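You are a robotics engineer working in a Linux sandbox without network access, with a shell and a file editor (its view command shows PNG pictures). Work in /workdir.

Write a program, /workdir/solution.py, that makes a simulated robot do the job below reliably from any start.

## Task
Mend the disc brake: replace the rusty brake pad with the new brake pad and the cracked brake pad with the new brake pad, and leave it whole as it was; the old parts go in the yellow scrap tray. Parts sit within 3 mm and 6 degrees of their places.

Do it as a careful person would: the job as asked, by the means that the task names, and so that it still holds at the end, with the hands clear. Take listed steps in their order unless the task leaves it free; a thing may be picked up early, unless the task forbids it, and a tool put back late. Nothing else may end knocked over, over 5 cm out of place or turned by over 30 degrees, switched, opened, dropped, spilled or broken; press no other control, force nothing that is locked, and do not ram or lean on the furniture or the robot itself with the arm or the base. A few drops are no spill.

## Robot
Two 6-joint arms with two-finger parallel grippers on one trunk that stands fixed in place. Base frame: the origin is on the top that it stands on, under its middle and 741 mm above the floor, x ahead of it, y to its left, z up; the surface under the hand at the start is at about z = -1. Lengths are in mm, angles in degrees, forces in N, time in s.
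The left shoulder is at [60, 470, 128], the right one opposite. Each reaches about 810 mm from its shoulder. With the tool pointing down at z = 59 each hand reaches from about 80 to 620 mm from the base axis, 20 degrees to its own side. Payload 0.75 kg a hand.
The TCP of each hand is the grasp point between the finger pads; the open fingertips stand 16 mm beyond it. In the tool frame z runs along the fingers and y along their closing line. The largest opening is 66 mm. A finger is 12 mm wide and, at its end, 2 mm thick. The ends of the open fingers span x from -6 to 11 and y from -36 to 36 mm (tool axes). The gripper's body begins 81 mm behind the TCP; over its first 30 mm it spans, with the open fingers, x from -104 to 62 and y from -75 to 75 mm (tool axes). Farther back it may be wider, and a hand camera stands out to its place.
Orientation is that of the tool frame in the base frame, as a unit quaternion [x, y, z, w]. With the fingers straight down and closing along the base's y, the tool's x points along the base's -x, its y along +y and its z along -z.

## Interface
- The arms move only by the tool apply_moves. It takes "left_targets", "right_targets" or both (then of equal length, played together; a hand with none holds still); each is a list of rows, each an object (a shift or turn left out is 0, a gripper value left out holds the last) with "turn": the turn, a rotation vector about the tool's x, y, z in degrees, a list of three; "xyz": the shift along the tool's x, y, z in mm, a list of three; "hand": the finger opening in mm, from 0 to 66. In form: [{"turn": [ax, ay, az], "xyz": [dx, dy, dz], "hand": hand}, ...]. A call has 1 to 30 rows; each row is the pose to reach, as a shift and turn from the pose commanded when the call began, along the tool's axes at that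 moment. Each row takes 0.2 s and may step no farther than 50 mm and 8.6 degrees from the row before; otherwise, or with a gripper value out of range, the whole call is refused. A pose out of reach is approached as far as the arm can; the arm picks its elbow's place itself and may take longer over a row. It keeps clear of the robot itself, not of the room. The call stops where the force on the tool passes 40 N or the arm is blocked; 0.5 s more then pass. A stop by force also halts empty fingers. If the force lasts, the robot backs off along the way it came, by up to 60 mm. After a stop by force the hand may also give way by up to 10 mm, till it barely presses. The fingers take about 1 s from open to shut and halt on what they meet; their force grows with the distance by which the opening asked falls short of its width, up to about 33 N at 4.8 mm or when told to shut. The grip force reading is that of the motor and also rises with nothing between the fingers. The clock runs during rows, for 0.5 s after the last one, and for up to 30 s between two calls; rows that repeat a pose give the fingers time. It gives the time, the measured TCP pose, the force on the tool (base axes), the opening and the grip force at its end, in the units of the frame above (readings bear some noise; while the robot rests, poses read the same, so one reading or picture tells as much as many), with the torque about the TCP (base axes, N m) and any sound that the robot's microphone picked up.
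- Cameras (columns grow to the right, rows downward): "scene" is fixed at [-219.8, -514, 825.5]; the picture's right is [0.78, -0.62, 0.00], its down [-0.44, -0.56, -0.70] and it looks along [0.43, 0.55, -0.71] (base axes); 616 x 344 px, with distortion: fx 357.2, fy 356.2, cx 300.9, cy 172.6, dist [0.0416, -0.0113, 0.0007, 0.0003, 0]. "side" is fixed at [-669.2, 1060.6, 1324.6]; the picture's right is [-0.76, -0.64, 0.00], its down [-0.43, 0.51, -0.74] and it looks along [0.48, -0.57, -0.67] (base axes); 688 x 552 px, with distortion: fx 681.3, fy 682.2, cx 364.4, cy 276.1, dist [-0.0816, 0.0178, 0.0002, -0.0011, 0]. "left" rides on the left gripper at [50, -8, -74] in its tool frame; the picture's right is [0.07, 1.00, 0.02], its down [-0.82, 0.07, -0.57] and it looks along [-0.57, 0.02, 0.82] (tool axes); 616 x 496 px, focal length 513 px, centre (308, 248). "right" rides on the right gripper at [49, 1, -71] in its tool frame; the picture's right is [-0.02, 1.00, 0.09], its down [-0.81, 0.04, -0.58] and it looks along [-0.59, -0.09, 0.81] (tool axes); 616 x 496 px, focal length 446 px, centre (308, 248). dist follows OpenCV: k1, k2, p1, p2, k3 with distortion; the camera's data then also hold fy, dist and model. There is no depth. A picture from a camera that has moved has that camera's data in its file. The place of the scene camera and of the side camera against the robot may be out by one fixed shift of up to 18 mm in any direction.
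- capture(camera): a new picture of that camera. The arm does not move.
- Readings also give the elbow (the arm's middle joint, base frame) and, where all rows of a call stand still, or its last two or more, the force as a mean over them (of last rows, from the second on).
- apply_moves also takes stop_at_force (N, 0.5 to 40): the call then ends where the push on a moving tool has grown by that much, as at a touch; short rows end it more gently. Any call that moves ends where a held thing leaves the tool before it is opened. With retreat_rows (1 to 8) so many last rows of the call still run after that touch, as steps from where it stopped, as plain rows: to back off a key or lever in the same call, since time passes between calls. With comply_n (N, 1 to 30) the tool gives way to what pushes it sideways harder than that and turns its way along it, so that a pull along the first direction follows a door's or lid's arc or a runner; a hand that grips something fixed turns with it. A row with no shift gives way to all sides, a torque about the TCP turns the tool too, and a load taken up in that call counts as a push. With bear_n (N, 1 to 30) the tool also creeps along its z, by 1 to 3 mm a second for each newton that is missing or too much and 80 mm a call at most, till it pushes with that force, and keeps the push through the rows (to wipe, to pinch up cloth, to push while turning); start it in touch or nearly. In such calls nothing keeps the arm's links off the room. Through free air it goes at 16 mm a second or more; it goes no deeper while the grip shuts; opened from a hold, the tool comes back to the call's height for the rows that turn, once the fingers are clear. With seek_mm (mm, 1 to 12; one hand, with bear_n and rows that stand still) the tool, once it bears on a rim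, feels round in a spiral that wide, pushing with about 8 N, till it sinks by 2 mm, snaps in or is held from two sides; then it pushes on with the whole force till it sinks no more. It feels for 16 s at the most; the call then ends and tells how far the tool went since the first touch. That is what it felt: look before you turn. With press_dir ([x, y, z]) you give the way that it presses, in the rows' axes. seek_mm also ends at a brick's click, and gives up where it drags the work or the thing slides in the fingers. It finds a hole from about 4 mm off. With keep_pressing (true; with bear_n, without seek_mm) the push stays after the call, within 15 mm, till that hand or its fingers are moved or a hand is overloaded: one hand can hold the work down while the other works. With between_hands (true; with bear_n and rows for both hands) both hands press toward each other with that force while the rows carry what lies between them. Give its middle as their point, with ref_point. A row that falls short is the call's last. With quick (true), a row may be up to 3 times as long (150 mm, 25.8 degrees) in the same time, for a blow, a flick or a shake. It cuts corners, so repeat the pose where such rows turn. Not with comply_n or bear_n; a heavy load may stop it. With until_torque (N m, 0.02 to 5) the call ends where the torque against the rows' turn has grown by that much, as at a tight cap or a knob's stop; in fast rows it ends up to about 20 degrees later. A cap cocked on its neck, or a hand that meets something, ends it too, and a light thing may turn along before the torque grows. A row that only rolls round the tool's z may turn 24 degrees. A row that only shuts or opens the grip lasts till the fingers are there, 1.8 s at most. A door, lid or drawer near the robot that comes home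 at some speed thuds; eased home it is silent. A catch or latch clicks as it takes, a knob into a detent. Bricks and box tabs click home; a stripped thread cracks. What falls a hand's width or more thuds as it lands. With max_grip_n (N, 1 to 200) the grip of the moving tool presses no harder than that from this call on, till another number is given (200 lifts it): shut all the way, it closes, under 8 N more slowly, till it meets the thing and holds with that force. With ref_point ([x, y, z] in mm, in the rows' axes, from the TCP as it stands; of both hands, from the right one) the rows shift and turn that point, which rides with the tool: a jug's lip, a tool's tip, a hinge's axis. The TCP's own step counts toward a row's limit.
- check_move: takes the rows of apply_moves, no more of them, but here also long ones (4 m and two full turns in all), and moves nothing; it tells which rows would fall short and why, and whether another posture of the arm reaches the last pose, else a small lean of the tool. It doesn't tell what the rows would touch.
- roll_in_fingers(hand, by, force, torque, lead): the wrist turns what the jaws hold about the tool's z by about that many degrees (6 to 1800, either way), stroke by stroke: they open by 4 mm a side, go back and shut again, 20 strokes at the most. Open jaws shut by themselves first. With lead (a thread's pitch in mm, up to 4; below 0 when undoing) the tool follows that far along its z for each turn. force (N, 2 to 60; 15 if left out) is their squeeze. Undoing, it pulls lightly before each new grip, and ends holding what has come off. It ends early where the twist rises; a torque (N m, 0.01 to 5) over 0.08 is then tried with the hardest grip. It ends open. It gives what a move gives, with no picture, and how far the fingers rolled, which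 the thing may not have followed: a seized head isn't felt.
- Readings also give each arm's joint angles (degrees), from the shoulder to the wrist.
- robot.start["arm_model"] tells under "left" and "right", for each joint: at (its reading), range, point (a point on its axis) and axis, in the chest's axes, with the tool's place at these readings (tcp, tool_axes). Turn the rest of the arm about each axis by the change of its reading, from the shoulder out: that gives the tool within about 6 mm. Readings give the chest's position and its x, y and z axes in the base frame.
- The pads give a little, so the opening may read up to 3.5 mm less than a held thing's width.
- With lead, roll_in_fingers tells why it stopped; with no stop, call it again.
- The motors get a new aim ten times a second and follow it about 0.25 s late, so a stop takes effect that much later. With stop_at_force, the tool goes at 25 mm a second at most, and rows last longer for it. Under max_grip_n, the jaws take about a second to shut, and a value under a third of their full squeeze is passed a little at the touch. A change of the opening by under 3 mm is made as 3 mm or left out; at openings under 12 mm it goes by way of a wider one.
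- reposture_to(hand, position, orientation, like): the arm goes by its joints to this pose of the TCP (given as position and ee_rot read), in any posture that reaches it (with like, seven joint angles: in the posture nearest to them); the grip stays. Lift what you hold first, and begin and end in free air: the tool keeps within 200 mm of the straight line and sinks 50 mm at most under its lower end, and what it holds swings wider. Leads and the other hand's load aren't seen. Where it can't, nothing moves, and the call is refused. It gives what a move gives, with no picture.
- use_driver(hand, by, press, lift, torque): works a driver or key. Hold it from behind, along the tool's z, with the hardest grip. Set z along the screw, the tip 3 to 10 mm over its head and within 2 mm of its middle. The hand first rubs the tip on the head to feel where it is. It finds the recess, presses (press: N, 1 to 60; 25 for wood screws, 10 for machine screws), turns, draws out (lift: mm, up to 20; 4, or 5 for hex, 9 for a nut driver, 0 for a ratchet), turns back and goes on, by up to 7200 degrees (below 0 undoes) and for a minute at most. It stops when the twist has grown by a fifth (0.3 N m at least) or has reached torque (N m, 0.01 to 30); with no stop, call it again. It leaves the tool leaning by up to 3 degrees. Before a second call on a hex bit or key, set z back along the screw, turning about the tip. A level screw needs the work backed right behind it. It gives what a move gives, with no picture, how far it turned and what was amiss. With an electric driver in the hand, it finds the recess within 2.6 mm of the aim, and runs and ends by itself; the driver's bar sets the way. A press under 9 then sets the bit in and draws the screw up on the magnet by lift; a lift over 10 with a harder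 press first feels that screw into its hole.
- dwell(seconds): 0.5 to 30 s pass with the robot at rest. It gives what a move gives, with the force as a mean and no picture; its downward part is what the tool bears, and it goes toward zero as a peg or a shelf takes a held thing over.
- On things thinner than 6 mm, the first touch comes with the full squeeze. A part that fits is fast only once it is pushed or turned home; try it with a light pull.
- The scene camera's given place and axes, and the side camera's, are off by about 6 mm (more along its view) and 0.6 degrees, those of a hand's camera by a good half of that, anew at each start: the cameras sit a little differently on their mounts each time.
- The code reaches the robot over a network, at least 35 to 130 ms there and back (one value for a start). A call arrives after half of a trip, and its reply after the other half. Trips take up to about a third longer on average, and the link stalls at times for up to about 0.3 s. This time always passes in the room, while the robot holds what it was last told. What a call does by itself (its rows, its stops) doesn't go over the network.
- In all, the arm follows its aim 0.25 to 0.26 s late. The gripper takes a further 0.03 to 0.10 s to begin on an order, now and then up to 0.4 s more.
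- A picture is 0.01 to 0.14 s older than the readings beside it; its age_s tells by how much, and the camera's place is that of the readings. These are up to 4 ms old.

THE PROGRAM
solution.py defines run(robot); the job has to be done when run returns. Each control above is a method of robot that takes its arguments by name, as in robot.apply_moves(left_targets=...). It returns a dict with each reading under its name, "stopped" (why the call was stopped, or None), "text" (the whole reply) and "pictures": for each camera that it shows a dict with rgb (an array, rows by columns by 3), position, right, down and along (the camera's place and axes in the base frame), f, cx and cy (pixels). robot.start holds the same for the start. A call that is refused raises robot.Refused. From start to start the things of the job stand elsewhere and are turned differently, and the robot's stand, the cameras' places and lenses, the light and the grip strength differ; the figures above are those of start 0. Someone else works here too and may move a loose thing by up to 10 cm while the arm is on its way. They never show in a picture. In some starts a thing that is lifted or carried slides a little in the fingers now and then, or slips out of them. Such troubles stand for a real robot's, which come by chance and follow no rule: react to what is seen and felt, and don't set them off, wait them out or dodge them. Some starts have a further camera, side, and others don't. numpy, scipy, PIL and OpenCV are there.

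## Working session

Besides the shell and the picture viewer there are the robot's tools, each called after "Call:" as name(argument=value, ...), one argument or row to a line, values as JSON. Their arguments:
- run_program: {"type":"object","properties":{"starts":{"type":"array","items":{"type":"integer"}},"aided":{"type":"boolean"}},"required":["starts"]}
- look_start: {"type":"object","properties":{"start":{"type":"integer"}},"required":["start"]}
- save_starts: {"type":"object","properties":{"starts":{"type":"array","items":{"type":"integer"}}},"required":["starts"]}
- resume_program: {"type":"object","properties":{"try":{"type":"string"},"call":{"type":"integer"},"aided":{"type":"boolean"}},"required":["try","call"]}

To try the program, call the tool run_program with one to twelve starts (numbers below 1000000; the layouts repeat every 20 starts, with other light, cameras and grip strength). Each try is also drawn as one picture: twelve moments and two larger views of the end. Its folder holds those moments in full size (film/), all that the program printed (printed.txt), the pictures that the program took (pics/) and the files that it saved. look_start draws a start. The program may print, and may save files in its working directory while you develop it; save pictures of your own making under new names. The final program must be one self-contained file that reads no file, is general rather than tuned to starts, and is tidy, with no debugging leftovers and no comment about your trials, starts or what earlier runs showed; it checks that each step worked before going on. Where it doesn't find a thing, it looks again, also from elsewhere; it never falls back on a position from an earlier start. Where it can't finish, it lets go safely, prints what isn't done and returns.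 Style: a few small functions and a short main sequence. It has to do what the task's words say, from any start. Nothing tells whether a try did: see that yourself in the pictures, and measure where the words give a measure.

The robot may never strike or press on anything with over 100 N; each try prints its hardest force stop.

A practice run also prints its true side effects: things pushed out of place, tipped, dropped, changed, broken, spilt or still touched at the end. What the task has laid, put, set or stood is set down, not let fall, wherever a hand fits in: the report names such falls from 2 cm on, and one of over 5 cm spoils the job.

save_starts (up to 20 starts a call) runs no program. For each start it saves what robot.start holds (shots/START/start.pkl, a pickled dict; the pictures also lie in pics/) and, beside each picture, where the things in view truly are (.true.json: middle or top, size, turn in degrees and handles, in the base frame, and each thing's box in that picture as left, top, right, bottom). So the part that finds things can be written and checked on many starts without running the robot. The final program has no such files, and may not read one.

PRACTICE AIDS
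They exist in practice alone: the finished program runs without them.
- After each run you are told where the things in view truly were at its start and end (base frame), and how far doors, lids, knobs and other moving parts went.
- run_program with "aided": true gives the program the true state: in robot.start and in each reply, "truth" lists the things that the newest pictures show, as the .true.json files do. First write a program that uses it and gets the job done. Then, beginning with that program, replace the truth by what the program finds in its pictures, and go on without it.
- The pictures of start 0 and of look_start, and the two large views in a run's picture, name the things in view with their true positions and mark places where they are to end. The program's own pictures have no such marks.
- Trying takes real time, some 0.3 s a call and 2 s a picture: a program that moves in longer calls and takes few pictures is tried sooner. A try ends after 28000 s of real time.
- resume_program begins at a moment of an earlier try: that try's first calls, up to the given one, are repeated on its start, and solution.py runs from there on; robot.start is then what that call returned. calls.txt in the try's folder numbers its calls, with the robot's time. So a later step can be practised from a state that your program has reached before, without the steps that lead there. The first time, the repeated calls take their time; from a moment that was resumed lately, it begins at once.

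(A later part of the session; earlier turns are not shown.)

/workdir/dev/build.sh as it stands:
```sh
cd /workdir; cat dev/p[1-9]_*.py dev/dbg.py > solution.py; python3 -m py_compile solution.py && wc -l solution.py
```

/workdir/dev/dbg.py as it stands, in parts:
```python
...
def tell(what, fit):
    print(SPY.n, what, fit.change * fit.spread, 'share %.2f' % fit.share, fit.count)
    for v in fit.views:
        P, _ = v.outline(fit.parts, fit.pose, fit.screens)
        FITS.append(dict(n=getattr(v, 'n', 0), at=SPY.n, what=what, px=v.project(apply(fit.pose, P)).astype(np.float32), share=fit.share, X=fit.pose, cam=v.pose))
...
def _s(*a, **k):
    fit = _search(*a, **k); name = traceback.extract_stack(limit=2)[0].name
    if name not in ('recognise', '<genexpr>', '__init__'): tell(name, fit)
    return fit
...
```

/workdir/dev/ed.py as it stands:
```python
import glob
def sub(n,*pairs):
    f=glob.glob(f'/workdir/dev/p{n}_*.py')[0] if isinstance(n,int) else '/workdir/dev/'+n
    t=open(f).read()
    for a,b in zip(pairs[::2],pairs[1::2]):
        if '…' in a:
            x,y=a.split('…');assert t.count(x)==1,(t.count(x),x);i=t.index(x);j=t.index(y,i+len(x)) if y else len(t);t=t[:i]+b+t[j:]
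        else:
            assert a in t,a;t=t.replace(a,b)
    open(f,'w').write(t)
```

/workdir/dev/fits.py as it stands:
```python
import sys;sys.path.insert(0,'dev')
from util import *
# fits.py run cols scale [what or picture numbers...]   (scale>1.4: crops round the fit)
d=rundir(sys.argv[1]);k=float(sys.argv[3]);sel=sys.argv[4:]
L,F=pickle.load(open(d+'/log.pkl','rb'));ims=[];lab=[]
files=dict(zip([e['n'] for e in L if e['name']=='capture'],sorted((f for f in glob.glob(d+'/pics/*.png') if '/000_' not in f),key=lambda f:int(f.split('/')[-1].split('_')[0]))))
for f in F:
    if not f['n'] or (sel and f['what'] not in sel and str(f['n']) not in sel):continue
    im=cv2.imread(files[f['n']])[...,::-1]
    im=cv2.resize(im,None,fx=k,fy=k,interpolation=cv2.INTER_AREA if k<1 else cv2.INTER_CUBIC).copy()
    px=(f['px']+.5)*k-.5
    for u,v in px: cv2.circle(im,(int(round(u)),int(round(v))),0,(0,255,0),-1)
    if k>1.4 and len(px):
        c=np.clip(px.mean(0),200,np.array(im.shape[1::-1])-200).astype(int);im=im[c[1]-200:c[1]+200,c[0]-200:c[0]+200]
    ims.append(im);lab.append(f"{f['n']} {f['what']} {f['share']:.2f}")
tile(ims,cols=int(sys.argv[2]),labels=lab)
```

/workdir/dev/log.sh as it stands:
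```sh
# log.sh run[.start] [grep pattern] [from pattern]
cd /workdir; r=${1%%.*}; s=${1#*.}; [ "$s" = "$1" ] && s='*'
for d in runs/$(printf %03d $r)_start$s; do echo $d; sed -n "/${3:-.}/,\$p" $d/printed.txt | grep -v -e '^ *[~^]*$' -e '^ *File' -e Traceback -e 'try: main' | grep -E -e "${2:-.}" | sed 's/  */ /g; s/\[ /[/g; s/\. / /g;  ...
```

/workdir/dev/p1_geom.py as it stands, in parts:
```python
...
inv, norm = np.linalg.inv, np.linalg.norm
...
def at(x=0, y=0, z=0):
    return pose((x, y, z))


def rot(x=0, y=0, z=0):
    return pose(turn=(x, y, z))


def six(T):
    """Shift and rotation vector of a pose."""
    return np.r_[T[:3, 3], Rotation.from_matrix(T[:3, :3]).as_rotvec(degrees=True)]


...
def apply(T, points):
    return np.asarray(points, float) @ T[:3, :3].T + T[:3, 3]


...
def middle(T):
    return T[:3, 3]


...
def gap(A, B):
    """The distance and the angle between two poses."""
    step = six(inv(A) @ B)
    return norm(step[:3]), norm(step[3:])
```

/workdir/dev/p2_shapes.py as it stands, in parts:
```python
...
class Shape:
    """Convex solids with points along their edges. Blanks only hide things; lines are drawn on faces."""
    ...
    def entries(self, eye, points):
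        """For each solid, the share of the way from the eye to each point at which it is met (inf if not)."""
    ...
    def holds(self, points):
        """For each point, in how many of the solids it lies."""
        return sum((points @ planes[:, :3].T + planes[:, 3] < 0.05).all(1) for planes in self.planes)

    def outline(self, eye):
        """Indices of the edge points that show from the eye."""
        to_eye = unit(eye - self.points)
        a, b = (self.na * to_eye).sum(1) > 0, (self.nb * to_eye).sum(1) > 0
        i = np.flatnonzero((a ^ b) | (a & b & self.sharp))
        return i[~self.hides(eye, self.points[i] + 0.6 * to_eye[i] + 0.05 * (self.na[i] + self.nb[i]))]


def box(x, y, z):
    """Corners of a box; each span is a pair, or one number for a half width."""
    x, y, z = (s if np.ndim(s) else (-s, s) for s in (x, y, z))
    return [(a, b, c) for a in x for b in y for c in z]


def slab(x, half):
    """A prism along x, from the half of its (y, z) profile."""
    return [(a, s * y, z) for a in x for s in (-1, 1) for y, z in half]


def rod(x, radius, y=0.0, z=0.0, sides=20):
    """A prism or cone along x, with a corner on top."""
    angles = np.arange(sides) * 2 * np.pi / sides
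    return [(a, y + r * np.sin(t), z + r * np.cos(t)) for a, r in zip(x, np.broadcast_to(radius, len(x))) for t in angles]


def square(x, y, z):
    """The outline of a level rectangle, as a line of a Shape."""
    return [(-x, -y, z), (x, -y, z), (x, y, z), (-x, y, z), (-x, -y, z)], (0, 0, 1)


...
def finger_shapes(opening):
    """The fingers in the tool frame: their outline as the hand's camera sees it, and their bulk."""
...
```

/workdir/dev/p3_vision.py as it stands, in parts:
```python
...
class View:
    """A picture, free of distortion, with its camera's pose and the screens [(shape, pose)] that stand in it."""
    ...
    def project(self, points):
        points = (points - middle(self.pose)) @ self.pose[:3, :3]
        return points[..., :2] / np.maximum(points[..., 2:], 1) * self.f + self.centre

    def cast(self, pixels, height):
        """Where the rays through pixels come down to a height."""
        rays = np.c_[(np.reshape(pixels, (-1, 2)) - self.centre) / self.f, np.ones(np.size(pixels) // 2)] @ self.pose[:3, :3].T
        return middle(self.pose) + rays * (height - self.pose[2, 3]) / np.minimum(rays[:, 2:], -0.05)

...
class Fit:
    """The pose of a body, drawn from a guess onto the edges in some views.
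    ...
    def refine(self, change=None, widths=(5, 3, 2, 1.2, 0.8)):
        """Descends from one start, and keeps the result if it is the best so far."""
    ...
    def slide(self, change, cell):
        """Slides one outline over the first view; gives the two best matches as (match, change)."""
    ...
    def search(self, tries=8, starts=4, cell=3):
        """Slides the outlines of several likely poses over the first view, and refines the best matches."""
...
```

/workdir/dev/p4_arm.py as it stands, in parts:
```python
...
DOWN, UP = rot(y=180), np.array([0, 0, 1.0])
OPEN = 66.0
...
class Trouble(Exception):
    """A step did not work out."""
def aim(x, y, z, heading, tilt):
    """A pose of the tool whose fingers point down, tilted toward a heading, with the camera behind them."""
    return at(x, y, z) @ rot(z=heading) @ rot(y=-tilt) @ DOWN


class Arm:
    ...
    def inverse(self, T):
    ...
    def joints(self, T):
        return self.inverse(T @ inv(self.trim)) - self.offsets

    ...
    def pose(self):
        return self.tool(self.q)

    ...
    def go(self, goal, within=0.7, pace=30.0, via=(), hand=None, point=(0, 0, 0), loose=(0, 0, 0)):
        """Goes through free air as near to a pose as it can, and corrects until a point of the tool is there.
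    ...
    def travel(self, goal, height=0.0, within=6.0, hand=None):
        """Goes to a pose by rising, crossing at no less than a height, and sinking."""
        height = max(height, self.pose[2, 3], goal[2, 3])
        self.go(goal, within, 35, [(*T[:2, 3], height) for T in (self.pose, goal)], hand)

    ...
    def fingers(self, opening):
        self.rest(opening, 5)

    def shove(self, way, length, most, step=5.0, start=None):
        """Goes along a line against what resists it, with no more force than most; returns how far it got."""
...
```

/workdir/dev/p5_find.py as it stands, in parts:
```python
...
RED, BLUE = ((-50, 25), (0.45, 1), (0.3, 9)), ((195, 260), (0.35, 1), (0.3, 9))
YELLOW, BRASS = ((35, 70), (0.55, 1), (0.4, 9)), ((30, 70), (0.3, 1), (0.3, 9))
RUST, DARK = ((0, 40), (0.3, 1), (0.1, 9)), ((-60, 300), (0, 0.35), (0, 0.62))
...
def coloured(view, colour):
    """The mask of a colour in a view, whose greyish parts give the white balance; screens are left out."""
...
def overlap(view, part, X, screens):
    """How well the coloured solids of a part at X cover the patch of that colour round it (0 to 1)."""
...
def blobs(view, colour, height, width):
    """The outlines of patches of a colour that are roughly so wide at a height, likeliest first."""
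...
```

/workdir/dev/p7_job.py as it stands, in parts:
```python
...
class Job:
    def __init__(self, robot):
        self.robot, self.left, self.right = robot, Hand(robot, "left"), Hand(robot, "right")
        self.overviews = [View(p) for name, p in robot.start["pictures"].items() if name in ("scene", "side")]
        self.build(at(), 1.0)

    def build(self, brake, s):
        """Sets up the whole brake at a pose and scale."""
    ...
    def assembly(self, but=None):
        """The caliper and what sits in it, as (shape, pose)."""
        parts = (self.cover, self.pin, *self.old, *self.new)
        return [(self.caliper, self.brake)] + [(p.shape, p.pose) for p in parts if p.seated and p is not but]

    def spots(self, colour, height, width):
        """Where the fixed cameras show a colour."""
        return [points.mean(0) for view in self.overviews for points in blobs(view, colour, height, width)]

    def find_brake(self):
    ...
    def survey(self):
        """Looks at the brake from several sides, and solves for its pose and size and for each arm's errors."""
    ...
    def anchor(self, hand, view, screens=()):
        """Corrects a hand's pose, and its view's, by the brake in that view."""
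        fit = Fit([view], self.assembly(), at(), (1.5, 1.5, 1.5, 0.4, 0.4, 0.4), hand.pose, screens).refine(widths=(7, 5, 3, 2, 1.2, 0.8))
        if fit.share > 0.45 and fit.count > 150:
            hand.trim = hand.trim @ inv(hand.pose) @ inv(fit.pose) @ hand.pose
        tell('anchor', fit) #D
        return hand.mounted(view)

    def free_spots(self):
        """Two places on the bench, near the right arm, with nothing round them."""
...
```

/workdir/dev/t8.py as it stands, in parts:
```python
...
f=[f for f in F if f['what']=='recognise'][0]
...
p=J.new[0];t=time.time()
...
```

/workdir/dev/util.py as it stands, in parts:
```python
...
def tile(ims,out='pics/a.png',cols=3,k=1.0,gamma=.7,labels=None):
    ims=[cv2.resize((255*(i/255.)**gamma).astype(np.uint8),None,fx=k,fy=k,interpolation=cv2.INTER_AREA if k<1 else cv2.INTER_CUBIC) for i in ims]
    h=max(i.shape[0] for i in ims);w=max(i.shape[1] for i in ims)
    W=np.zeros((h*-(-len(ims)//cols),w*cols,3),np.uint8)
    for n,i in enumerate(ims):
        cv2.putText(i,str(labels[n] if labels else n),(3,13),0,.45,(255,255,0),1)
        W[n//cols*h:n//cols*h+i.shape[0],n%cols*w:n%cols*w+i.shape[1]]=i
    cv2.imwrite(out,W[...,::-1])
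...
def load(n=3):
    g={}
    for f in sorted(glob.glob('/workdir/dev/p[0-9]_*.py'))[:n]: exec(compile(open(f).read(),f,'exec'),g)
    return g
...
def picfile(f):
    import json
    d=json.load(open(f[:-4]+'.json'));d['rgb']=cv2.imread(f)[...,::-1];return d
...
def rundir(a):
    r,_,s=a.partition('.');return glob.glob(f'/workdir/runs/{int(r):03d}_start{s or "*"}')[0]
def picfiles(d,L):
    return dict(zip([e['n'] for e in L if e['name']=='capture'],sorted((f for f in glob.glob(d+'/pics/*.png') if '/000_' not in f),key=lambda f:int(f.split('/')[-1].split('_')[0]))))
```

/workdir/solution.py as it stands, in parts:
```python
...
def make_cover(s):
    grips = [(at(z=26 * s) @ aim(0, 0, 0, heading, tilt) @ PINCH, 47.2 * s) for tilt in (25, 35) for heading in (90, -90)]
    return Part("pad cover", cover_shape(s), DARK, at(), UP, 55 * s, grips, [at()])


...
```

```bash
cd /workdir && mkdir -p old/v3 && cp dev/p*.py old/v3/ && cd dev && python3 - <<'E'
from ed import sub
sub(2,'D = dict(…@functools.lru_cache','',
'def caliper_shape(s):…','''def caliper_shape(s):
    """The caliper with its disc and base plate."""
    body = slab((-40.7, 40.7), [(50.4, 0), (60, -10), (60, -36.1), (38.5, -52.7)])
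    plate = box(67.6, 140, (-136, -127.2))
    disc = slab((-4.9, 4.9), [(108.2 * np.cos(t), 108.2 * (np.sin(t) - 1)) for t in np.radians(np.arange(0, 90, 6))])
    pistons = [rod((k * 40.7, k * 49.5), 21.8, z=-26.9, sides=32) for k in (-1, 1)]
    bosses = [rod((k * 25, k * 34.8), 8.7, z=9.5) for k in (-1, 1)]
    bolts = [rod((-45, -40.7), 7, k * 47.5, -24, 8) for k in (-1, 1)]
    rails = [box(19, (k * 28.5, k * 32), (0, 4)) for k in (-1, 1)]
    bracket, nipple, hub = box((47, 55), 45, (-127.2, -20)), box((27, 35), (-52.5, -44.5), (0, 11.5)), rod((-30, 0), 58, 0, -126, 12)
    window = [([(k * 20.5, -27.5, 0), (k * 20.5, 27.5, 0)], (0, 0, 1)) for k in (-1, 1)]
    return Shape([body, plate, disc, *pistons, *bosses], [*bolts, *rails, bracket, nipple, hub], window, s)


def cover_shape(s):
    return Shape([box(23.6, 35.6, (0, 33))], lines=[square(21.2, 14.8, 33), (square(21.2, 33.2, 0)[0], (0, 0, -1))], scale=s)


def pin_shape(s):
    head, neck = rod((-59.6, -44.1), 8.3, z=9.5, sides=6), rod((-44.1, -34.8), 4.3, z=9.5)
    return Shape([head, neck, rod((-34.8, 34, 38.7), (3, 3, 1.2), z=9.5)], scale=s, step=0.7)


def pad_shape(s):
    x = (-19.73, -15.26)
    tab = slab(x, [(10.7, -2.3), (10.7, 50.8), (7.8, 54.9)])
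    back = slab(x, [(25.4, -1.3), (27.3, -3.2), (27.3, -38.5), (25.4, -40.5)])
    lining = box((x[1], -5.6), 26.4, (-39.5, -5.4))
    hole = [([(a, y, z + 8.6) for y, z, _ in square(3.9, 3.9, 0)[0]], (k, 0, 0)) for a, k in zip(x, (-1, 1))]
    return Shape([tab, back, lining], lines=hole, scale=s, step=1.0, seams=False)


''')
sub(4,'''            self.heard += str(reply.get("heard", ""))
''','','self.offsets, self.trim, self.heard = np.zeros(6), at(), ""','self.offsets, self.trim = np.zeros(6), at()')
E
cat > p6_hand.py <<'E'
# ---------------------------------------------------------------- hands and parts

PINCH = at(-3.6, 0, -12)  # from the middle of the fingertips to the tool's frame
POCKET = Shape([box(70, 70, (-20, 27))], step=100)  # a rack may hide so much of a standing pad
GRIPPER = Shape([box(25, 75, (-111, -81)), box((-104, 62), 20, (-111, -81)), box((40, 68), 25, (-81, -66)),
                 box(35, 35, (-220, -111))], step=10)


class Hand(Arm):
    """An arm with its camera, whose place on the gripper is measured from the fingers' outline."""

    def __init__(self, robot, side):
        super().__init__(robot, side)
        view = View(robot.start["pictures"][side])
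        fit = Fit([view], [(finger_shapes(self.opening)[0], at())], self.pose, (2, 2, 4, 0.25, 0.25, 0.25), view.pose).search()
        self.bracket, self.camera = inv(self.pose) @ view.pose, inv(fit.pose) @ view.pose
        self.load = self.held = self.width = None  # the part in hand, its pose in the tool's frame, its width

    def view(self):
        time.sleep(0.3)
        view = View(self.robot.capture(camera=self.side)["pictures"][self.side])
        self.q = self.inverse(view.pose @ inv(self.bracket))
        return self.mounted(view)

    def mounted(self, view):
        view.pose, view.screens = self.pose @ self.camera, self.screens()
        return view

    def screens(self):
        """The fingers and what they hold, as (shape, pose)."""
        return [(finger_shapes(self.opening)[1], self.pose)] + ([(self.load.shape, self.pose @ self.held)] if self.load else [])

    def bearing(self, point):
        return bearing(point - self.shoulder)

    def look(self, point, distance, dip, heading=None, roll=0.0, height=0.0):
        """Goes to view a point from a heading and dip, or from as near to that dip as the arm can."""
        heading = self.bearing(point) if heading is None else heading
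        lens = rot(z=roll) @ at(z=-distance) @ rot(y=25) @ at(*-middle(self.camera))
        poses = [aim(*point, heading, 90 - dip + change) @ lens for change in sorted(range(-20, 50, 4), key=abs)]
        self.travel(max(poses, key=lambda T: min(self.room(T), 2)), height, 12, None if self.load else OPEN)
        return self.view()

    def retire(self):
        """Goes up and to its own side, out of the other hand's way."""
        side = np.sign(self.shoulder[1])
        self.travel(aim(*self.shoulder + (160, -190 * side, 200), -50 * side, 10), within=25)

    def holding(self):
        return self.load is not None and abs(self.opening - self.width + 1.1) < 2.4

    def check_grip(self):
        if not self.holding():
            raise Trouble(f"the {self.load.name} is not in the fingers")

    def let_go(self, wider=20):
        """Opens the fingers and draws them back."""
        if self.load:
            self.load.pose, self.load = self.pose @ self.held, None
        self.fingers(min(self.opening + wider, OPEN))
        self.go(at(z=15) @ self.pose @ at(z=-35), 8, 12)


class Part:
    """A part of the brake at a scale. Its frame is the brake's while it sits in a seat that is not turned.

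    Each kind tells: way and depth, how it comes out of its seat; tight, over how much of that depth it resists;
    tinted, how many of its solids have its colour; patch and size, where these are; rests, how it can lie;
    pinches and pushes, where the fingertips go as (point, turn, opening), best first.
    """

    way, tinted, pushes = UP, 1, []

    def __init__(self, name, colour, scale, turn=0):
        self.name, self.colour, self.seat = name, colour, rot(z=turn)
        self.shape, self.depth = self.model(scale), self.depth * scale
        self.grips, self.presses = ([(at(*np.multiply(point, scale)) @ turned @ PINCH, width * scale) for point, turned, width in ways]
                                    for ways in (self.pinches, self.pushes))
        self.pose, self.seated, self.setbacks = None, False, 0

    def centre(self, T=None):
        return apply(self.pose if T is None else T, (self.shape.corners.min(0) + self.shape.corners.max(0)) / 2)

    def lying(self, point, turn):
        """Its pose when it rests on a point, turned so."""
        return at(*(point - np.r_[self.centre(turn)[:2], apply(turn, self.shape.corners)[:, 2].min()])) @ turn


def lean(heading, tilt):
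    return aim(0, 0, 0, heading, tilt)


class Cover(Part):
    model, depth, tight, patch, size = staticmethod(cover_shape), 55, 7, (0, 0, 17), 62
    rests = [at(), rot(x=90), rot(x=180), rot(y=90)]
    pinches = [((0, 0, 26), lean(heading, tilt), 47.2) for tilt in (25, 45, -45) for heading in (90, -90)]
    pinches += [((0, 0, 14), lean(heading, tilt), 47.2) for tilt in (135, -135) for heading in (90, -90)]
    pinches += [((15, 27 * k, 16.5), lean(180 + 45 * k, 90) @ rot(z=roll), 33) for k in (-1, 1) for roll in (90, -90)]
    pushes = [((0, 0, 37), lean(heading, 0), 46) for heading in (0, 180)]


class Pin(Part):
    model, depth, tight, patch, size = staticmethod(pin_shape), 73.5, 50, (-52, 0, 9.5), 17
    way, rests = np.array([-1.0, 0, 0]), [rot(y=3) @ rot(x=-30)]
    pinches = [((-52, 0.75, 8.2), rot(x=30) @ lean(heading, 0), 16.2) for heading in (0, 180)]
    pinches += [((-52, 0, 17), lean(90, 0), 17)]
    pushes = [((-64.5, 2 * k, 6), rot(x=25 * k) @ lean(0, 17), 4) for k in (1, -1)]


class Pad(Part):
    model, depth, tight, patch, size, tinted = staticmethod(pad_shape), 40.5, 4, (-17.5, 0, 0), 45, 2
    rests = [at(), rot(y=90), rot(y=-90)]
    pinches = [((-17.5, 0, 41), lean(heading, tilt), 4.5) for tilt in (25, 35, 45) for heading in (90, -90)]
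    pinches += [((-17.5, 0, 45), lean(heading, tilt) @ at(z=-4), 21.4) for tilt in (55, -55) for heading in (0, 180)]


E
python3 - <<'E'
from ed import sub
sub(7,'''        self.overviews = [View(p) for name, p in robot.start["pictures"].items() if name in ("scene", "side")]
''','',
'        self.cover, self.pin = make_cover(s)…        for part in (self.cover','''        self.cover, self.pin = Cover("pad cover", DARK, s), Pin("pad pin", BRASS, s)
        self.old = [Pad("rusty pad", RUST, s), Pad("cracked pad", DARK, s, 180)]
        self.new = [Pad("new rear pad", BLUE, s, 180), Pad("new front pad", BLUE, s)]
''',
'''        return [points.mean(0) for view in self.overviews for points in blobs(view, colour, height, width)]
''','''        views = [View(self.robot.capture(camera=name)["pictures"][name]) for name in ("scene", "side") if name in self.robot.start["pictures"]]
        return [points.mean(0) for view in views for points in blobs(view, colour, height, width)]
''',
'    def free_spots(self):…','''    def free_spot(self):
        """A place on the bench, near the right arm, with nothing round it."""
        centre = np.r_[self.right.shoulder[:2] + (350, 70), self.table]
        view = self.right.look(centre, 420, 75, height=self.table + 280)
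        edges = norm(np.gradient(cv2.GaussianBlur(view.smooth, (0, 0), 1.5), axis=(0, 1)), axis=(0, 3)) > 2.5
        edges[[0, -1]] = edges[:, [0, -1]] = True
        clutter = view.cast(np.argwhere(edges | (coloured(view, DARK) > 0))[::7, ::-1], self.table)
        grid = centre + np.array([(x, y, 0) for x in range(-120, 46, 15) for y in range(-120, 151, 15)])
        return max(grid, key=lambda point: min(norm(clutter - point, axis=1).min(), 120) - 0.1 * norm(point - centre))

    def find_tray(self):
        """The pose of the tray's floor."""
        hand, likely = self.left, self.spots(YELLOW, 25, 165)[:2] if self.tray is None else [middle(self.tray)]
        for spot in [*likely, *[np.array([x, 250, 25]) for x in (250, 130, 350)]]:
            for _ in range(3):
                found = blobs(hand.look(spot, 380, 75, height=self.table + 300), YELLOW, self.table + 32, 165)
                if not found:
                    break
                rim = np.vstack([points for points in found if norm(points.mean(0) - found[0].mean(0)) < 140])
                centre, size, yaw = cv2.minAreaRect(rim[:, :2].astype(np.float32))
                print('tray', np.array(centre), np.array(size), round(yaw)) #D
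                if norm(spot[:2] - centre) < 25 and min(size) > 110:
                    self.tray = at(*centre, self.table + 4) @ rot(z=(yaw + 45) % 90 - 45)
                    return self.tray
                spot = np.r_[centre, spot[2]]
        raise Trouble("the scrap tray was not found")

    def recognise(self, view, part, point):
        """The pose of a loose part near a point, by its edges and its colour; None if it is not there."""
        matches = []
        for rest in part.rests:
            height = apply(part.lying(UP * (self.table + 1), rest), part.patch)[2]
            place = view.cast(view.project(point), height)[0]
            screens = self.assembly(part) if norm(place - middle(self.brake)) < 200 else []
            screens += [(POCKET, at(*place[:2], self.table))] if height > self.table + 38.5 else []
            for yaw in range(0, 360, 15):
                guess = at(*place) @ rot(z=yaw) @ rest @ inv(at(*part.patch))
                fit = Fit([view], [(part.shape, at())], guess, (16, 16, 4, 3, 3, 6), screens=screens)
                matches += [(*match, fit) for match in fit.slide(np.zeros(6), 3)]
        fits = {fit.refine(change) for _, change, fit in sorted(matches, key=lambda m: -m[0])[:16]}
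        fit, fill = max(((f, overlap(view, part, f.pose, f.screens)) for f in fits), key=lambda r: r[0].score * r[0].share * r[1], default=(None, 0))
        if fit: tell('recognise', fit); print('   ', part.name, round(fit.score), 'fill %.2f' % fill, part.centre(fit.pose), six(fit.pose)[3:]) #D
        return fit.pose if fill > 0.35 and fit.share > 0.55 and fill * fit.share > 0.3 else None

    def find(self, hand, part):
        """Looks for a loose part where it was last, and then round about."""
        last = np.r_[(hand.shoulder + middle(self.brake))[:2] / 2 + (70, 0) if part.pose is None else part.centre()[:2], self.table + 20]
        for spot in [last, *[apply(rot(z=yaw), (170, 0, 0)) + last for yaw in range(0, 360, 60)]]:
            view = hand.look(spot, 300, 68, height=self.table + 230)
            patches = [points.mean(0) for points in blobs(view, part.colour, last[2], part.size)]
            for point in [*sorted(patches, key=lambda p: norm(p - spot))[:4], spot]:
                found = self.recognise(view, part, point)
                if found is not None:
                    part.pose = found
                    return
        raise Trouble(f"the {part.name} was not found")

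    def side_views(self, part):
        """Two views of a part's way into the brake, from the left hand's camera."""
        eye, yaw, mouth = self.left, bearing(self.brake[:, 0]), apply(self.brake, part.way * (55, 0, 10))
        headings = sorted((yaw - 100, yaw - 48), key=lambda heading: abs(heading - bearing(eye.pose[:, 2])))
        return [self.anchor(eye, eye.look(mouth, 230, 18, heading), self.right.screens()) for heading in headings]

    def sight(self, part):
        """Measures how a part sits in the right hand; returns by how much that differs from what was thought."""
        hand, views = self.right, self.side_views(part)
        guess, screens = hand.pose @ hand.held, [hand.screens()[0], *self.assembly()]
        for spread, tries in (((3, 2, 3, 1.5, 4, 1.5), 12), ((6, 3, 6, 3, 20, 3), 40)):
            fit = Fit(views, [(part.shape, at())], guess, spread, hand.pose @ inv(PINCH), screens).search(tries, 6)
            if fit.share > 0.5:
                hand.held = inv(hand.pose) @ fit.pose
                print('  sight', six(inv(self.brake) @ fit.pose @ inv(part.seat))) #D
                return norm(apply(fit.pose, part.shape.corners) - apply(guess, part.shape.corners), axis=1).max()
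        raise Trouble(f"the {part.name} is not seen in the hand")

    def inspect(self, part):
        """Looks whether a part is in the line of its seat; returns whether it is home."""
        part.seated = False
        views, spread = self.side_views(part), np.r_[1.5 + 3 * abs(part.way), 2, 2, 2]
        fits = [Fit(views, [(part.shape, at())], self.out(part, d), spread, screens=self.assembly()).search(2, 1) for d in np.arange(0, part.depth, 12)]
        fit = max(fits, key=lambda f: f.score * f.share)
        fill = max(overlap(view, part, fit.pose, fit.screens) for view in views)
        tell('inspect', fit); print('  inspect', part.name, six(inv(self.brake) @ fit.pose @ inv(part.seat)), 'fill %.2f' % fill) #D
        if fit.share > 0.45 and fill > 0.3:
            part.seated, part.pose = True, fit.pose
        seat = self.out(part, 0)
        return part.seated and norm(part.centre() - part.centre(seat)) < 2 and gap(part.pose, seat)[1] < 5

    def out(self, part, distance):
        """The pose of a part that far out of its seat."""
        return self.brake @ at(*part.way * distance) @ part.seat

    def ease(self, hand, T):
        """How well a hand can take a pose: its joints' room up to 8 degrees, less for touching bench or brake."""
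        body = apply(T, GRIPPER.points)
        room = min(hand.room(T, at(z=60) @ T), 8)
        return room - 2 * max(self.table + 4 - body[:, 2].min(), 0) - 3 * np.count_nonzero(self.caliper.holds(apply(inv(self.brake), body)))

    def best_grip(self, hand, part, goals):
        """The grip that suits a part both where it is and at one of its goals: (ease, grip, width)."""
        rated = [(self.ease(hand, part.pose @ grip), grip, width) for grip, width in part.grips]
        rated = [(min(ease, max(self.ease(hand, goal @ grip) for goal in goals)) if ease > -30 else -999, grip, width) for ease, grip, width in rated]
        print('grips', part.name, [round(r[0]) for r in rated]) #D
        return max(rated, key=lambda r: r[0])

    def grasp(self, hand, part, goals):
        ease, grip, width = self.best_grip(hand, part, goals)
        if ease < -12:
            raise Trouble(f"the {part.name} is out of reach")
        hand.travel(at(z=35) @ part.pose @ grip, within=2, hand=min(width + (6 if width == 17 * self.scale else 22), OPEN))
        if not part.seated:
            view = hand.view()
            fit = Fit([view], [(part.shape, at())], part.pose, (3, 3, 2, 1, 1, 2)).search(4, 2)
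            print('  fill %.2f' % overlap(view, part, fit.pose, [])) #D
            if overlap(view, part, fit.pose, []) < 0.25:
                raise Trouble(f"the {part.name} has moved")
            part.pose = fit.pose
        goal = part.pose @ grip
        hand.go(at(z=7) @ goal, 0.9, 12, [middle(goal) + 30 * UP], loose=UP)
        hand.shove(-UP, 7, 2, 4, at(z=7) @ goal)
        hand.fingers(0)
        print('grasp', part.name, 'off', six(inv(goal) @ hand.pose), 'opening', hand.opening, round(width, 1), hand.q) #D
        hand.load, hand.width, hand.held = part, width, at(*middle(inv(hand.pose) @ goal) * (1, 0, 1)) @ inv(grip)
        hand.check_grip()

    def fetch(self, hand, part, goals):
        """Takes a part up, out of its seat or from where it lies, in a grip that suits one of its goals."""
        if hand.load:
            return
        if part.seated:
            (self.left if hand is self.right else self.right).retire()
            self.anchor(hand, hand.look(apply(self.brake, (0, 0, 20)), 190, 45, height=self.table + 230))
            self.grasp(hand, part, goals)
            way = self.brake[:3, :3] @ part.way
            rest = part.depth - middle(part.pose - self.out(part, 0)) @ way
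            if hand.shove(way, rest + 12, 30) < rest:
                raise Trouble(f"the {part.name} does not come out")
            hand.check_grip()
            part.seated = False
        else:
            self.find(hand, part)
            self.grasp(hand, part, goals)
        hand.go(at(z=30) @ hand.pose, 8, 10)

    def put(self, hand, goals, wider=20):
        """Sets the part in hand down, by touch, at the easiest of some poses."""
        goal = max((goal @ inv(hand.held) for goal in goals), key=lambda T: self.ease(hand, T) - 0.01 * abs(hand.joints(T)[3::2]).sum())
        hand.travel(at(z=70) @ goal, self.table + 200)
        hand.go(at(z=12) @ goal, 2)
        hand.shove(-UP, 22, 2)
        hand.check_grip()
        hand.let_go(wider)

    def park(self, hand, part):
        """Takes a part off the brake and sets it on the bench."""
        if not hand.load:
            self.spot = self.free_spot()
        goals = [part.lying(self.spot, rot(z=yaw) @ part.rests[0]) for yaw in range(0, 360, 30)]
        if part.seated or hand.load:
            self.fetch(hand, part, goals)
            self.put(hand, goals)

    def scrap(self, hand, part):
        """Takes an old pad out and lays it in its half of the tray."""
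        def goals(tray):
            side = 1 if part is self.old[0] else -1
            return [part.lying(apply(tray, (34 * side, -16 * k, 0)), rot(z=bearing(tray[:, 0]) + 90 * k) @ rot(y=slant) @ rot(z=face))
                    for k in (1, -1) for slant in (90, 45) for face in (0, 180)]

        self.fetch(hand, part, goals(self.find_tray() if self.tray is None else self.tray))
        self.put(hand, goals(self.find_tray()), 45)
        tray = self.find_tray()
        self.find(hand, part)
        if abs(apply(inv(tray), part.centre())).max() > 65:
            raise Trouble(f"the {part.name} is not in the tray")

    def insert(self, hand, part):
        """Lines the part in hand up with its seat and slides it in as far as it goes lightly."""
        way = self.brake[:3, :3] @ part.way
        nose = part.centre(at()) - part.way * np.ptp(part.shape.corners @ part.way) / 2
        hand.travel(self.out(part, part.depth + 25) @ inv(hand.held), within=3)
        self.sight(part)
        for attempt in range(8):
            hand.go(self.out(part, part.depth + 6) @ inv(hand.held), 1, 10, point=apply(hand.held, nose), loose=way)
            if self.sight(part) > 3 + attempt:
                continue
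            hand.go(self.out(part, part.depth + 4) @ inv(hand.held), 0.5, 10, point=apply(hand.held, nose), loose=way)
            line = self.out(part, part.depth) @ inv(hand.held)
            if hand.shove(-way, 10, 4, 4, line) > 6 and hand.shove(-way, part.depth + 4, 8, 5, line) > part.depth - part.tight:
                hand.check_grip()
                hand.let_go()
                return
            hand.shove(way, 5, 20, 5, line)
        raise Trouble(f"the {part.name} does not go in")

    def press(self, hand, part):
        """Pushes a part home with the fingertips."""
        way = self.brake[:3, :3] @ part.way
        rest = middle(part.pose - self.out(part, 0)) @ way + 8
        start, opening = max(((self.out(part, rest) @ touch, width) for touch, width in part.presses), key=lambda p: hand.room(p[0]))
        (self.left if hand is self.right else self.right).retire()
        hand.travel(at(z=30) @ start, self.table + 220, hand=opening)
        hand.go(start, 1, 10, loose=way)
        hand.shove(-way, rest + 5, 26, start=start)
        hand.go(at(*way * 15) @ hand.pose, 8, 8)
        hand.retire()

    def install(self, hand, part):
        """Puts a part into its seat."""
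        self.fetch(hand, part, [self.out(part, 0)])
        self.insert(hand, part)
        hand.retire()
        for pusher in (self.right, self.left, self.right):
            if part.presses:
                self.press(pusher, part)
            if self.inspect(part):
                return
            if not (part.seated and part.presses):
                break
        raise Trouble(f"the {part.name} is not home")

    def persist(self, step, hand, part):
        """Does a step, and begins it again from where things are if it goes wrong."""
        while True:
            try:
                return step(hand, part)
            except Trouble as trouble:
                part.setbacks += 1
                if part.setbacks > 0: #D
                    raise #D
                if part.setbacks > 5:
                    raise
                print(f"Trying again: {trouble}.")
                hand.rest()
                if not hand.holding() or part.seated:
                    hand.let_go()
                    self.right.retire()
                    self.inspect(part)


def main(robot):
    job = Job(robot)
    job.survey()
    for part in (job.cover, job.pin):
        job.persist(job.park, job.right, part)
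    for part in job.old:
        job.persist(job.scrap, job.left, part)
    for part in (*job.new, job.pin, job.cover):
        job.persist(job.install, job.right, part)
    job.left.retire()


''','        self.build(at(), 1.0)\n','        self.tray = self.spot = None\n        self.build(at(), 1.0)\n')
sub('dbg.py',"('recognise', '<genexpr>', '__init__')","('recognise', '<genexpr>', '<listcomp>', 'inspect', '__init__')")
E
cat t8.py; cd ..; bash dev/build.sh; bash dev/log.sh 12 "scrap|tray"
```

```text
import sys,time;sys.path.insert(0,'dev')
from util import *
globals().update(load(7))
d=rundir('11.1');L,F=pickle.load(open(d+'/log.pkl','rb'))
f=[f for f in F if f['what']=='recognise'][0]
v=View(picfile(picfiles(d,L)[f['n']]));v.pose=f['cam']
J=Job.__new__(Job);J.build(at(237,-26,124),.96);J.table=-7
p=J.new[0];t=time.time()
import builtins;builtins.tell=lambda w,f:print(f.share)
X=J.recognise(v,p,[at(*apply(f['X'],p.patch))@rot(z=y)@inv(at(*p.patch)) for y in range(0,360,15)],(7,7,4,2,2,6),1);print(time.time()-t)
tile([draw(v,[([(p.shape,at())],X,())]),np.dstack([coloured(v,BLUE)]*3)],cols=2)
1054 solution.py
runs/012_start19
tray (295.42999267578125, 290.1131896972656) (166.53353881835938, 151.01136779785156) 84.74264526367188
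scrap [0.6 0.5 -0.6] [-76.4 11.7 128.5 47.9 78.5 -83.2]
tray (295.07489013671875, 290.3931884765625) (166.5337677001953, 151.06324768066406) 84.6706314086914
scrap [0.6 0.5 -0.6] [-65 13.6 123.5 54.8 74.4 -75.9]
runs/012_start7
tray (195.9624786376953, 274.2959289550781) (143.20733642578125, 182.41799926757812) 6.977678298950195
scrap [0.5 0.6 -0.6] [-90.2 15.4 119.5 28.1 88.9 -95.9]
tray (195.2674560546875, 274.635009765625) (143.2830352783203, 182.4074249267578) 6.754392147064209
scrap [0.5 0.6 -0.6] [-79.3 13.3 121.1 36 84.9 -89.2]
```

```bash
cd /workdir && sed -i 's/-16 \* k, 0/-14 * k, 0/' dev/p7_job.py && bash dev/build.sh
```

```text
1054 solution.py
```

Call:
run_program(
  starts=[7,4],
  aided=true,
)

```text
start 7: the program ran to its end; ended at 192 s after 144 calls; force stops 0; side effects: none; picture: runs/015_start7/film.png
truly, at the start (base frame, mm): new brake pad middle [160.0, -284.0, 54.0], turned -92.0 degrees; new brake pad middle [218.0, -286.0, 54.0], turned -92.0 degrees; pad pin middle [209.0, -26.0, 145.0], turned -92.0 degrees; pad cover middle [220.0, -26.0, 152.0], turned -92.0 degrees; rusty brake pad middle [207.0, -26.0, 142.0], turned -92.0 degrees; cracked brake pad middle [232.0, -27.0, 142.0], turned 88.0 degrees; yellow scrap tray top [205.0, 268.0, 3.0], turned -84.0 degrees; scrap tray middle [205.0, 268.0, 16.0], turned -84.0 degrees; leaflet middle [589.0, 263.0, 127.0], turned -87.0 degrees; brake cleaner can middle [674.0, 579.0, 99.0], turned -115.0 degrees
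truly, at the end (base frame, mm): new brake pad middle [160.0, -284.0, 54.0], turned -92.0 degrees; new brake pad middle [218.0, -286.0, 54.0], turned -92.0 degrees; pad pin middle [362.0, -513.0, 5.0], turned -90.0 degrees; pad cover middle [409.0, -405.0, 16.0], turned 179.0 degrees; rusty brake pad middle [207.0, -26.0, 142.0], turned -92.0 degrees; cracked brake pad middle [232.0, -27.0, 142.0], turned 88.0 degrees; yellow scrap tray top [205.0, 268.0, 3.0], turned -84.0 degrees; scrap tray middle [205.0, 268.0, 16.0], turned -84.0 degrees

start 4: the program ran to its end; ended at 296 s after 237 calls; force stops 0; side effects: brake old1 is still touched; picture: runs/015_start4/film.png
truly, at the start (base frame, mm): new brake pad middle [167.0, -241.0, 46.0], turned -103.0 degrees; new brake pad middle [249.0, -254.0, 46.0], turned -111.0 degrees; pad pin middle [263.0, 4.0, 138.0], turned -103.0 degrees; pad cover middle [274.0, 1.0, 145.0], turned -103.0 degrees; rusty brake pad middle [261.0, 4.0, 135.0], turned -103.0 degrees; cracked brake pad middle [286.0, -2.0, 135.0], turned 77.0 degrees; yellow scrap tray top [339.0, 255.0, -5.0], turned -114.0 degrees; scrap tray middle [339.0, 255.0, 8.0], turned -114.0 degrees; leaflet middle [572.0, 208.0, 121.0], turned -99.0 degrees; hydraulic fluid bottle middle [639.0, -171.0, 100.0], turned -108.0 degrees
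truly, at the end (base frame, mm): new brake pad middle [167.0, -241.0, 46.0], turned -103.0 degrees; new brake pad middle [249.0, -254.0, 46.0], turned -111.0 degrees; pad pin middle [387.0, -515.0, -4.0], turned -91.0 degrees; pad cover middle [418.0, -409.0, 7.0], turned -151.0 degrees; rusty brake pad middle [368.0, 252.0, 2.0], turned -27.0 degrees; cracked brake pad middle [302.0, 301.0, 43.0], turned 163.0 degrees; yellow scrap tray top [338.0, 257.0, -5.0], turned -115.0 degrees; scrap tray middle [338.0, 257.0, 8.0], turned -115.0 degrees; leaflet middle [572.0, 208.0, 121.0], turned -99.0 degrees
```

```bash
cd /workdir && bash dev/log.sh 15 "^ *shove|^[^0-9]|recog|grasp|inspect" "grasp pad pin" | cut -c1-330
```

```text
runs/015_start4
grasp pad pin off [0.3 -0.2 0.5 0.3 -0.4 -0.1] opening 15.0 16.1 [70.1 11.1 96.3 4.4 41.6 81.2]
0.0/0.1 1.3/0.1 2.7/0.1 4.1/0.2 5.4/0.2 6.8/0.2 8.2/0.2 9.5/0.3 10.9/0.4 12.2/0.4 13.6/1.5 14.6/3.4 15.5/13.0 14.2/13.9 15.4/19.3 15.3/28.7 14.1/29.0 
 !! call 108 pop 
15.4/58.1 8.8/93.9 0.0/5.2 0.0/10.6 0.0/15.1 1.1/16.2 2.0/16.6 2.0/16.7 
tray [332.6 256] [157.1 138.1] 66
tray [332.6 256.3] [157 138.4] 66
grips rusty pad [-13, 8, -19, 8, -24, 8, 8, -17, -17, 8]
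0.0/7.5 
grasp rusty pad off [1.5 -0.9 0.2 0.1 0.5 -0.1] opening 3.5 4.5 [-61.9 16 80.9 -16.1 63.9 42.6]
0.0/3.3 1.0/8.5 0.9/11.8 1.9/16.1 2.3/21.6 2.0/25.2 2.9/31.0 2.4/33.8 3.7/39.0 3.6/44.2 3.4/49.5 4.5/55.0 
tray [306.4 239] [104 105.1] 66
tray [326.4 258.4] [156.9 128.6] 66
tray [306 239.4] [104.4 104.5] 66
tray [337.1 294.8] [81.1 127.4] 66
tray [322.8 247.2] [131.6 129.3] 66
tray [326.2 259] [156.8 125.2] 66
0.0/5.1 0.0/11.2 0.0/15.1 1.1/16.3 2.0/17.2 2.0/17.1 2.0/18.3 2.0/17.7 
tray [332.2 256.6] [157 138.9] 66
184 recognise [-12.6 4.1 6.3 -5.3 3.9 5.4] share 0.56 439
 rusty pad 118 fill 0.14 [508.1 332.5 7.6] [-82.1 -66.4 -71]
184 recognise [15.8 12.1 3.5 6.3 5.9 -0.1] share 0.43 576
 rusty pad 98 fill 0.23 [607.3 200.5 6.7] [-31.7 -77 -37.3]
184 recognise [-7.6 5.2 3.1 1.2 0.6 4.1] share 0.81 554
 rusty pad 282 fill 0.23 [362.3 252 5.1] [50.9 -79.7 48.8]
186 recognise [-2.9 -14.2 5.8 6.3 -7.8 5] share 0.45 594
 rusty pad 104 fill 0.03 [539 232.9 6.8] [63.6 -84.1 63.2]
188 recognise [10.5 -26.2 1.8 0.8 0.9 -0.4] share 0.40 434
 rusty pad 63 fill 0.38 [531.5 324.9 3.8] [12.6 90.4 -11.6]
188 recognise [-0.1 -36.6 1.9 -3.6 2.8 3] share 0.75 405
 rusty pad 152 fill 0.13 [362.1 253.1 4.6] [47.1 -75.7 49.8]
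188 recognise [40.3 -50.7 0.7 -1.4 1.5 6.4] share 0.35 421
 rusty pad 41 fill 0.32 [496.3 360.4 2.6] [-63.4 75.3 63.1]
190 recognise [-28.8 29 3.2 -4.7 3.3 -10.1] share 0.79 391
 rusty pad 194 fill 0.32 [316.1 357 45.4] [-1.8 5.8 64.8]
190 recognise [35 15 -0.2 0.9 5.6 -10.4] share 0.64 185
 rusty pad 76 fill 0.40 [290.6 271 2.1] [53.1 -75.5 46.4]
190 recognise [30.6 -19 1.3 -1.7 -2 5.4] share 0.75 146
 rusty pad 60 fill 0.54 [306.6 220.7 3.7] [18.3 86.1 -20]
grips cracked pad [8, -13, 8, -17, 8, -22, -18, 8, 8, -18]
0.0/2.1 0.7/7.1 
grasp cracked pad off [0.2 -1 -0.7 0.1 0.3 0] opening 3.5 4.5 [-58.8 20.8 73.4 -16.8 67.2 45]
0.0/5.7 0.0/10.7 0.0/16.7 0.0/22.7 0.0/26.6 0.6/31.6 0.6/36.2 0.8/43.4 0.0/44.7 2.1/45.7 4.4/51.9 
tray [306.8 234.3] [95.7 109.9] 66
tray [330.3 256.5] [156.8 136.4] 66
tray [320.7 261.6] [157 113.6] 66
0.0/2.1 2.0/5.9 2.0/9.1 2.0/12.1 2.0/15.2 2.0/19.1 2.0/21.8 
 job.persist(job.scrap, job.left, part)
 return step(hand, part)
 self.put(hand, goals(self.find_tray()), 45)
 hand.check_grip()
 raise Trouble(f"the {self.load.name} is not in the fingers")
<run_path>.Trouble: the cracked pad is not in the fingers
END calls 237 time 296.3 cpu 18
runs/015_start7
grasp pad pin off [-2.1 -0.3 0.2 0.2 -0.7 -0.7] opening 14.7 16.0 [73.6 4.1 105 5.8 44.1 68.8]
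0.0/0.1 1.6/-0.1 3.3/-0.0 5.0/-0.0 6.6/-0.2 8.4/-0.0 10.0/-0.0 11.6/-0.1 13.3/-0.0 15.0/0.0 16.6/-0.0 18.3/5.7 18.1/7.0 19.3/13.8 18.7/16.3 19.6/21.6 19.6/32.0 17.8/33.6 
 !! call 105 pop 
19.0/98.4 0.0/7.2 0.0/12.2 0.0/12.6 2.0/12.6 2.0/12.5 
tray [196 274.7] [143.1 182.5] 7
grips rusty pad [-15, 8, -22, 8, -29, 8, 8, -13, -13, 8]
0.0/7.3 
grasp rusty pad off [2.5 0.8 0.2 -0.1 1 -0.1] opening 3.6 4.4 [-71.4 13.7 82.3 -10.9 57.6 21.5]
0.0/4.1 0.5/8.4 0.9/13.3 1.0/17.5 1.4/23.8 
 !! call 141 stopped in row 1 (left hand): the held thing left the tool; the commanded pose is now the 
 !! slack 141 [0.5 -1.6 -1.6 -1.3 1.1 0]
0.7/24.1 3.3/41.0 0.0/53.2 
 job.persist(job.scrap, job.left, part)
 return step(hand, part)
 self.fetch(hand, part, goals(self.find_tray() if self.tray is None else self.tray))
 hand.check_grip()
 raise Trouble(f"the {self.load.name} is not in the fingers")
<run_path>.Trouble: the rusty pad is not in the fingers
END calls 144 time 192.1 cpu 12
```

```bash
cd /workdir && cat > dev/caps.py <<'E'
import sys;sys.path.insert(0,'dev')
from util import *
# caps.py run cols scale from to
d=rundir(sys.argv[1]);L,F=pickle.load(open(d+'/log.pkl','rb'));P=picfiles(d,L)
ns=[n for n in P if int(sys.argv[4])<=n<=int(sys.argv[5])]
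tile([picfile(P[n])['rgb'] for n in ns],cols=int(sys.argv[2]),k=float(sys.argv[3]),labels=ns)
E
python3 dev/caps.py 15.4 4 0.5 148 190
```

```text
(no output)
```

View /workdir/pics/a.png

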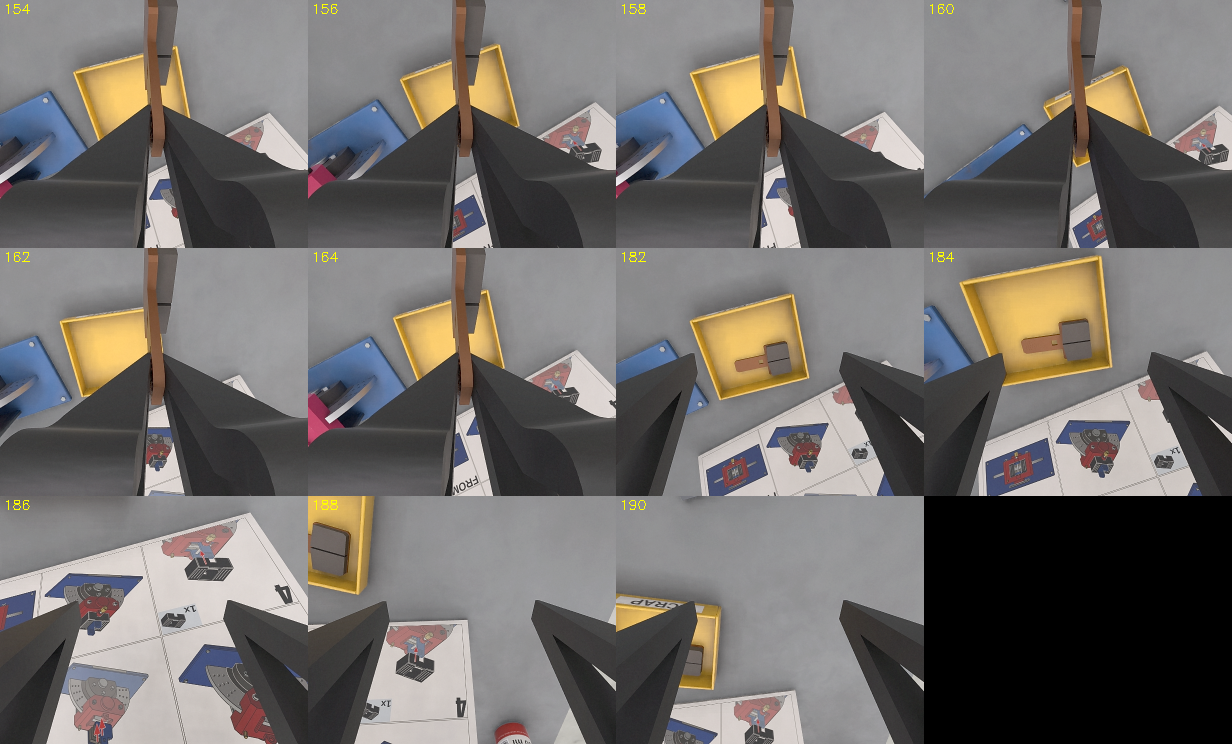

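```bash
cd /workdir && cat > dev/t9.py <<'E'
import sys,time;sys.path.insert(0,'dev')
from util import *
globals().update(load(7))
def hsv_of(view):
    rgb = cv2.GaussianBlur(view.rgb.astype(np.float32), (0, 0), 1.0) + 1
    top=rgb[:200];grey = top[top.min(2) > 0.7 * top.max(2)]
    hsv = cv2.cvtColor(rgb / np.median(grey, axis=0), cv2.COLOR_RGB2HSV);hsv[..., 0] = (hsv[..., 0] + 60) % 360 - 60
    return hsv
fmt=lambda a:'H%d..%d S%.2f..%.2f V%.2f..%.2f'%tuple(np.percentile(a,(10,90),axis=0).T.ravel())
for r in '11.1 11.18 12.19 12.7 14.2 14.3 15.4'.split():
    d=rundir(r);L,F=pickle.load(open(d+'/log.pkl','rb'));P=picfiles(d,L);acc={}
    for f in [f for f in F if f['what']=='survey' and f['share']>.55][::2]:
        v=View(picfile(P[f['n']]));v.pose=f['cam'];J=Job.__new__(Job);J.build(f['X'],1.);h=hsv_of(v)
        px=np.mgrid[150:466:4,0:400:4].reshape(2,-1).T;pts=v.cast(px,-100);eye=middle(v.pose)
        E=[s.entries(apply(inv(T),eye),apply(inv(T),pts)) for s,T in J.assembly()];m=np.array([e.min(0) for e in E])
        for k,n in enumerate(['cal','cover','pin','rusty','cracked']):
            if k==0: continue
            sel=(m.argmin(0)==k)&(m.min(0)<1)&(E[k].argmin(0)==0);acc.setdefault(n,[]).append(h[px[sel,1],px[sel,0]])
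    print(r,' | '.join(n+' '+fmt(np.vstack(a)) for n,a in acc.items()))
    for n in P:
        v=View(picfile(P[n]));h=hsv_of(v);m=(h[...,0]>20)&(h[...,0]<80)&(h[...,1]>.4)
        if m.sum()>20000 and 'left' in P[n]: print('   tray',fmt(h[m]));break
E
python3 dev/t9.py; python3 dev/fits.py 12.19 2 1 289 395
```

```text
11.1 cover H-40..271 S0.03..0.45 V0.18..0.66 | pin H12..41 S0.50..0.78 V0.63..1.99 | rusty H16..19 S0.55..0.70 V0.54..1.04 | cracked H-1..270 S0.02..0.06 V0.44..0.96
   tray H37..40 S0.71..0.91 V1.12..1.91
11.18 cover H-11..261 S0.03..0.47 V0.27..0.80 | pin H17..43 S0.55..0.87 V0.90..3.08 | rusty H21..26 S0.60..0.79 V0.66..1.29 | cracked H-39..281 S0.02..0.06 V0.57..1.12
   tray H41..44 S0.76..0.96 V1.35..2.30
12.19 cover H-31..34 S0.02..0.46 V0.20..0.65 | pin H14..42 S0.53..0.85 V0.69..2.27 | rusty H15..20 S0.52..0.71 V0.52..1.05 | cracked H-47..289 S0.01..0.05 V0.39..0.93
   tray H38..41 S0.68..0.93 V1.09..1.86
12.7 cover H-21..242 S0.03..0.53 V0.17..0.68 | pin H23..45 S0.60..0.91 V0.73..2.18 | rusty H18..21 S0.58..0.75 V0.56..1.08 | cracked H2..280 S0.01..0.06 V0.47..0.96
   tray H43..47 S0.76..0.93 V1.17..1.98
14.2 cover H-37..254 S0.02..0.45 V0.16..0.95 | pin H17..44 S0.54..0.91 V0.57..1.90 | rusty H17..21 S0.53..0.69 V0.44..1.15 | cracked H-48..288 S0.02..0.05 V0.35..1.01
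14.3 cover H0..35 S0.05..0.50 V0.18..0.61 | pin H15..44 S0.54..0.82 V0.59..1.98 | rusty H20..25 S0.58..0.76 V0.48..0.96 | cracked H17..164 S0.01..0.05 V0.37..0.82
15.4 cover H-30..37 S0.02..0.46 V0.21..0.79 | pin H20..48 S0.52..0.75 V0.77..2.55 | rusty H19..24 S0.55..0.72 V0.57..1.17 | cracked H-24..280 S0.02..0.05 V0.48..1.04
   tray H35..38 S0.64..0.84 V1.27..2.19
```

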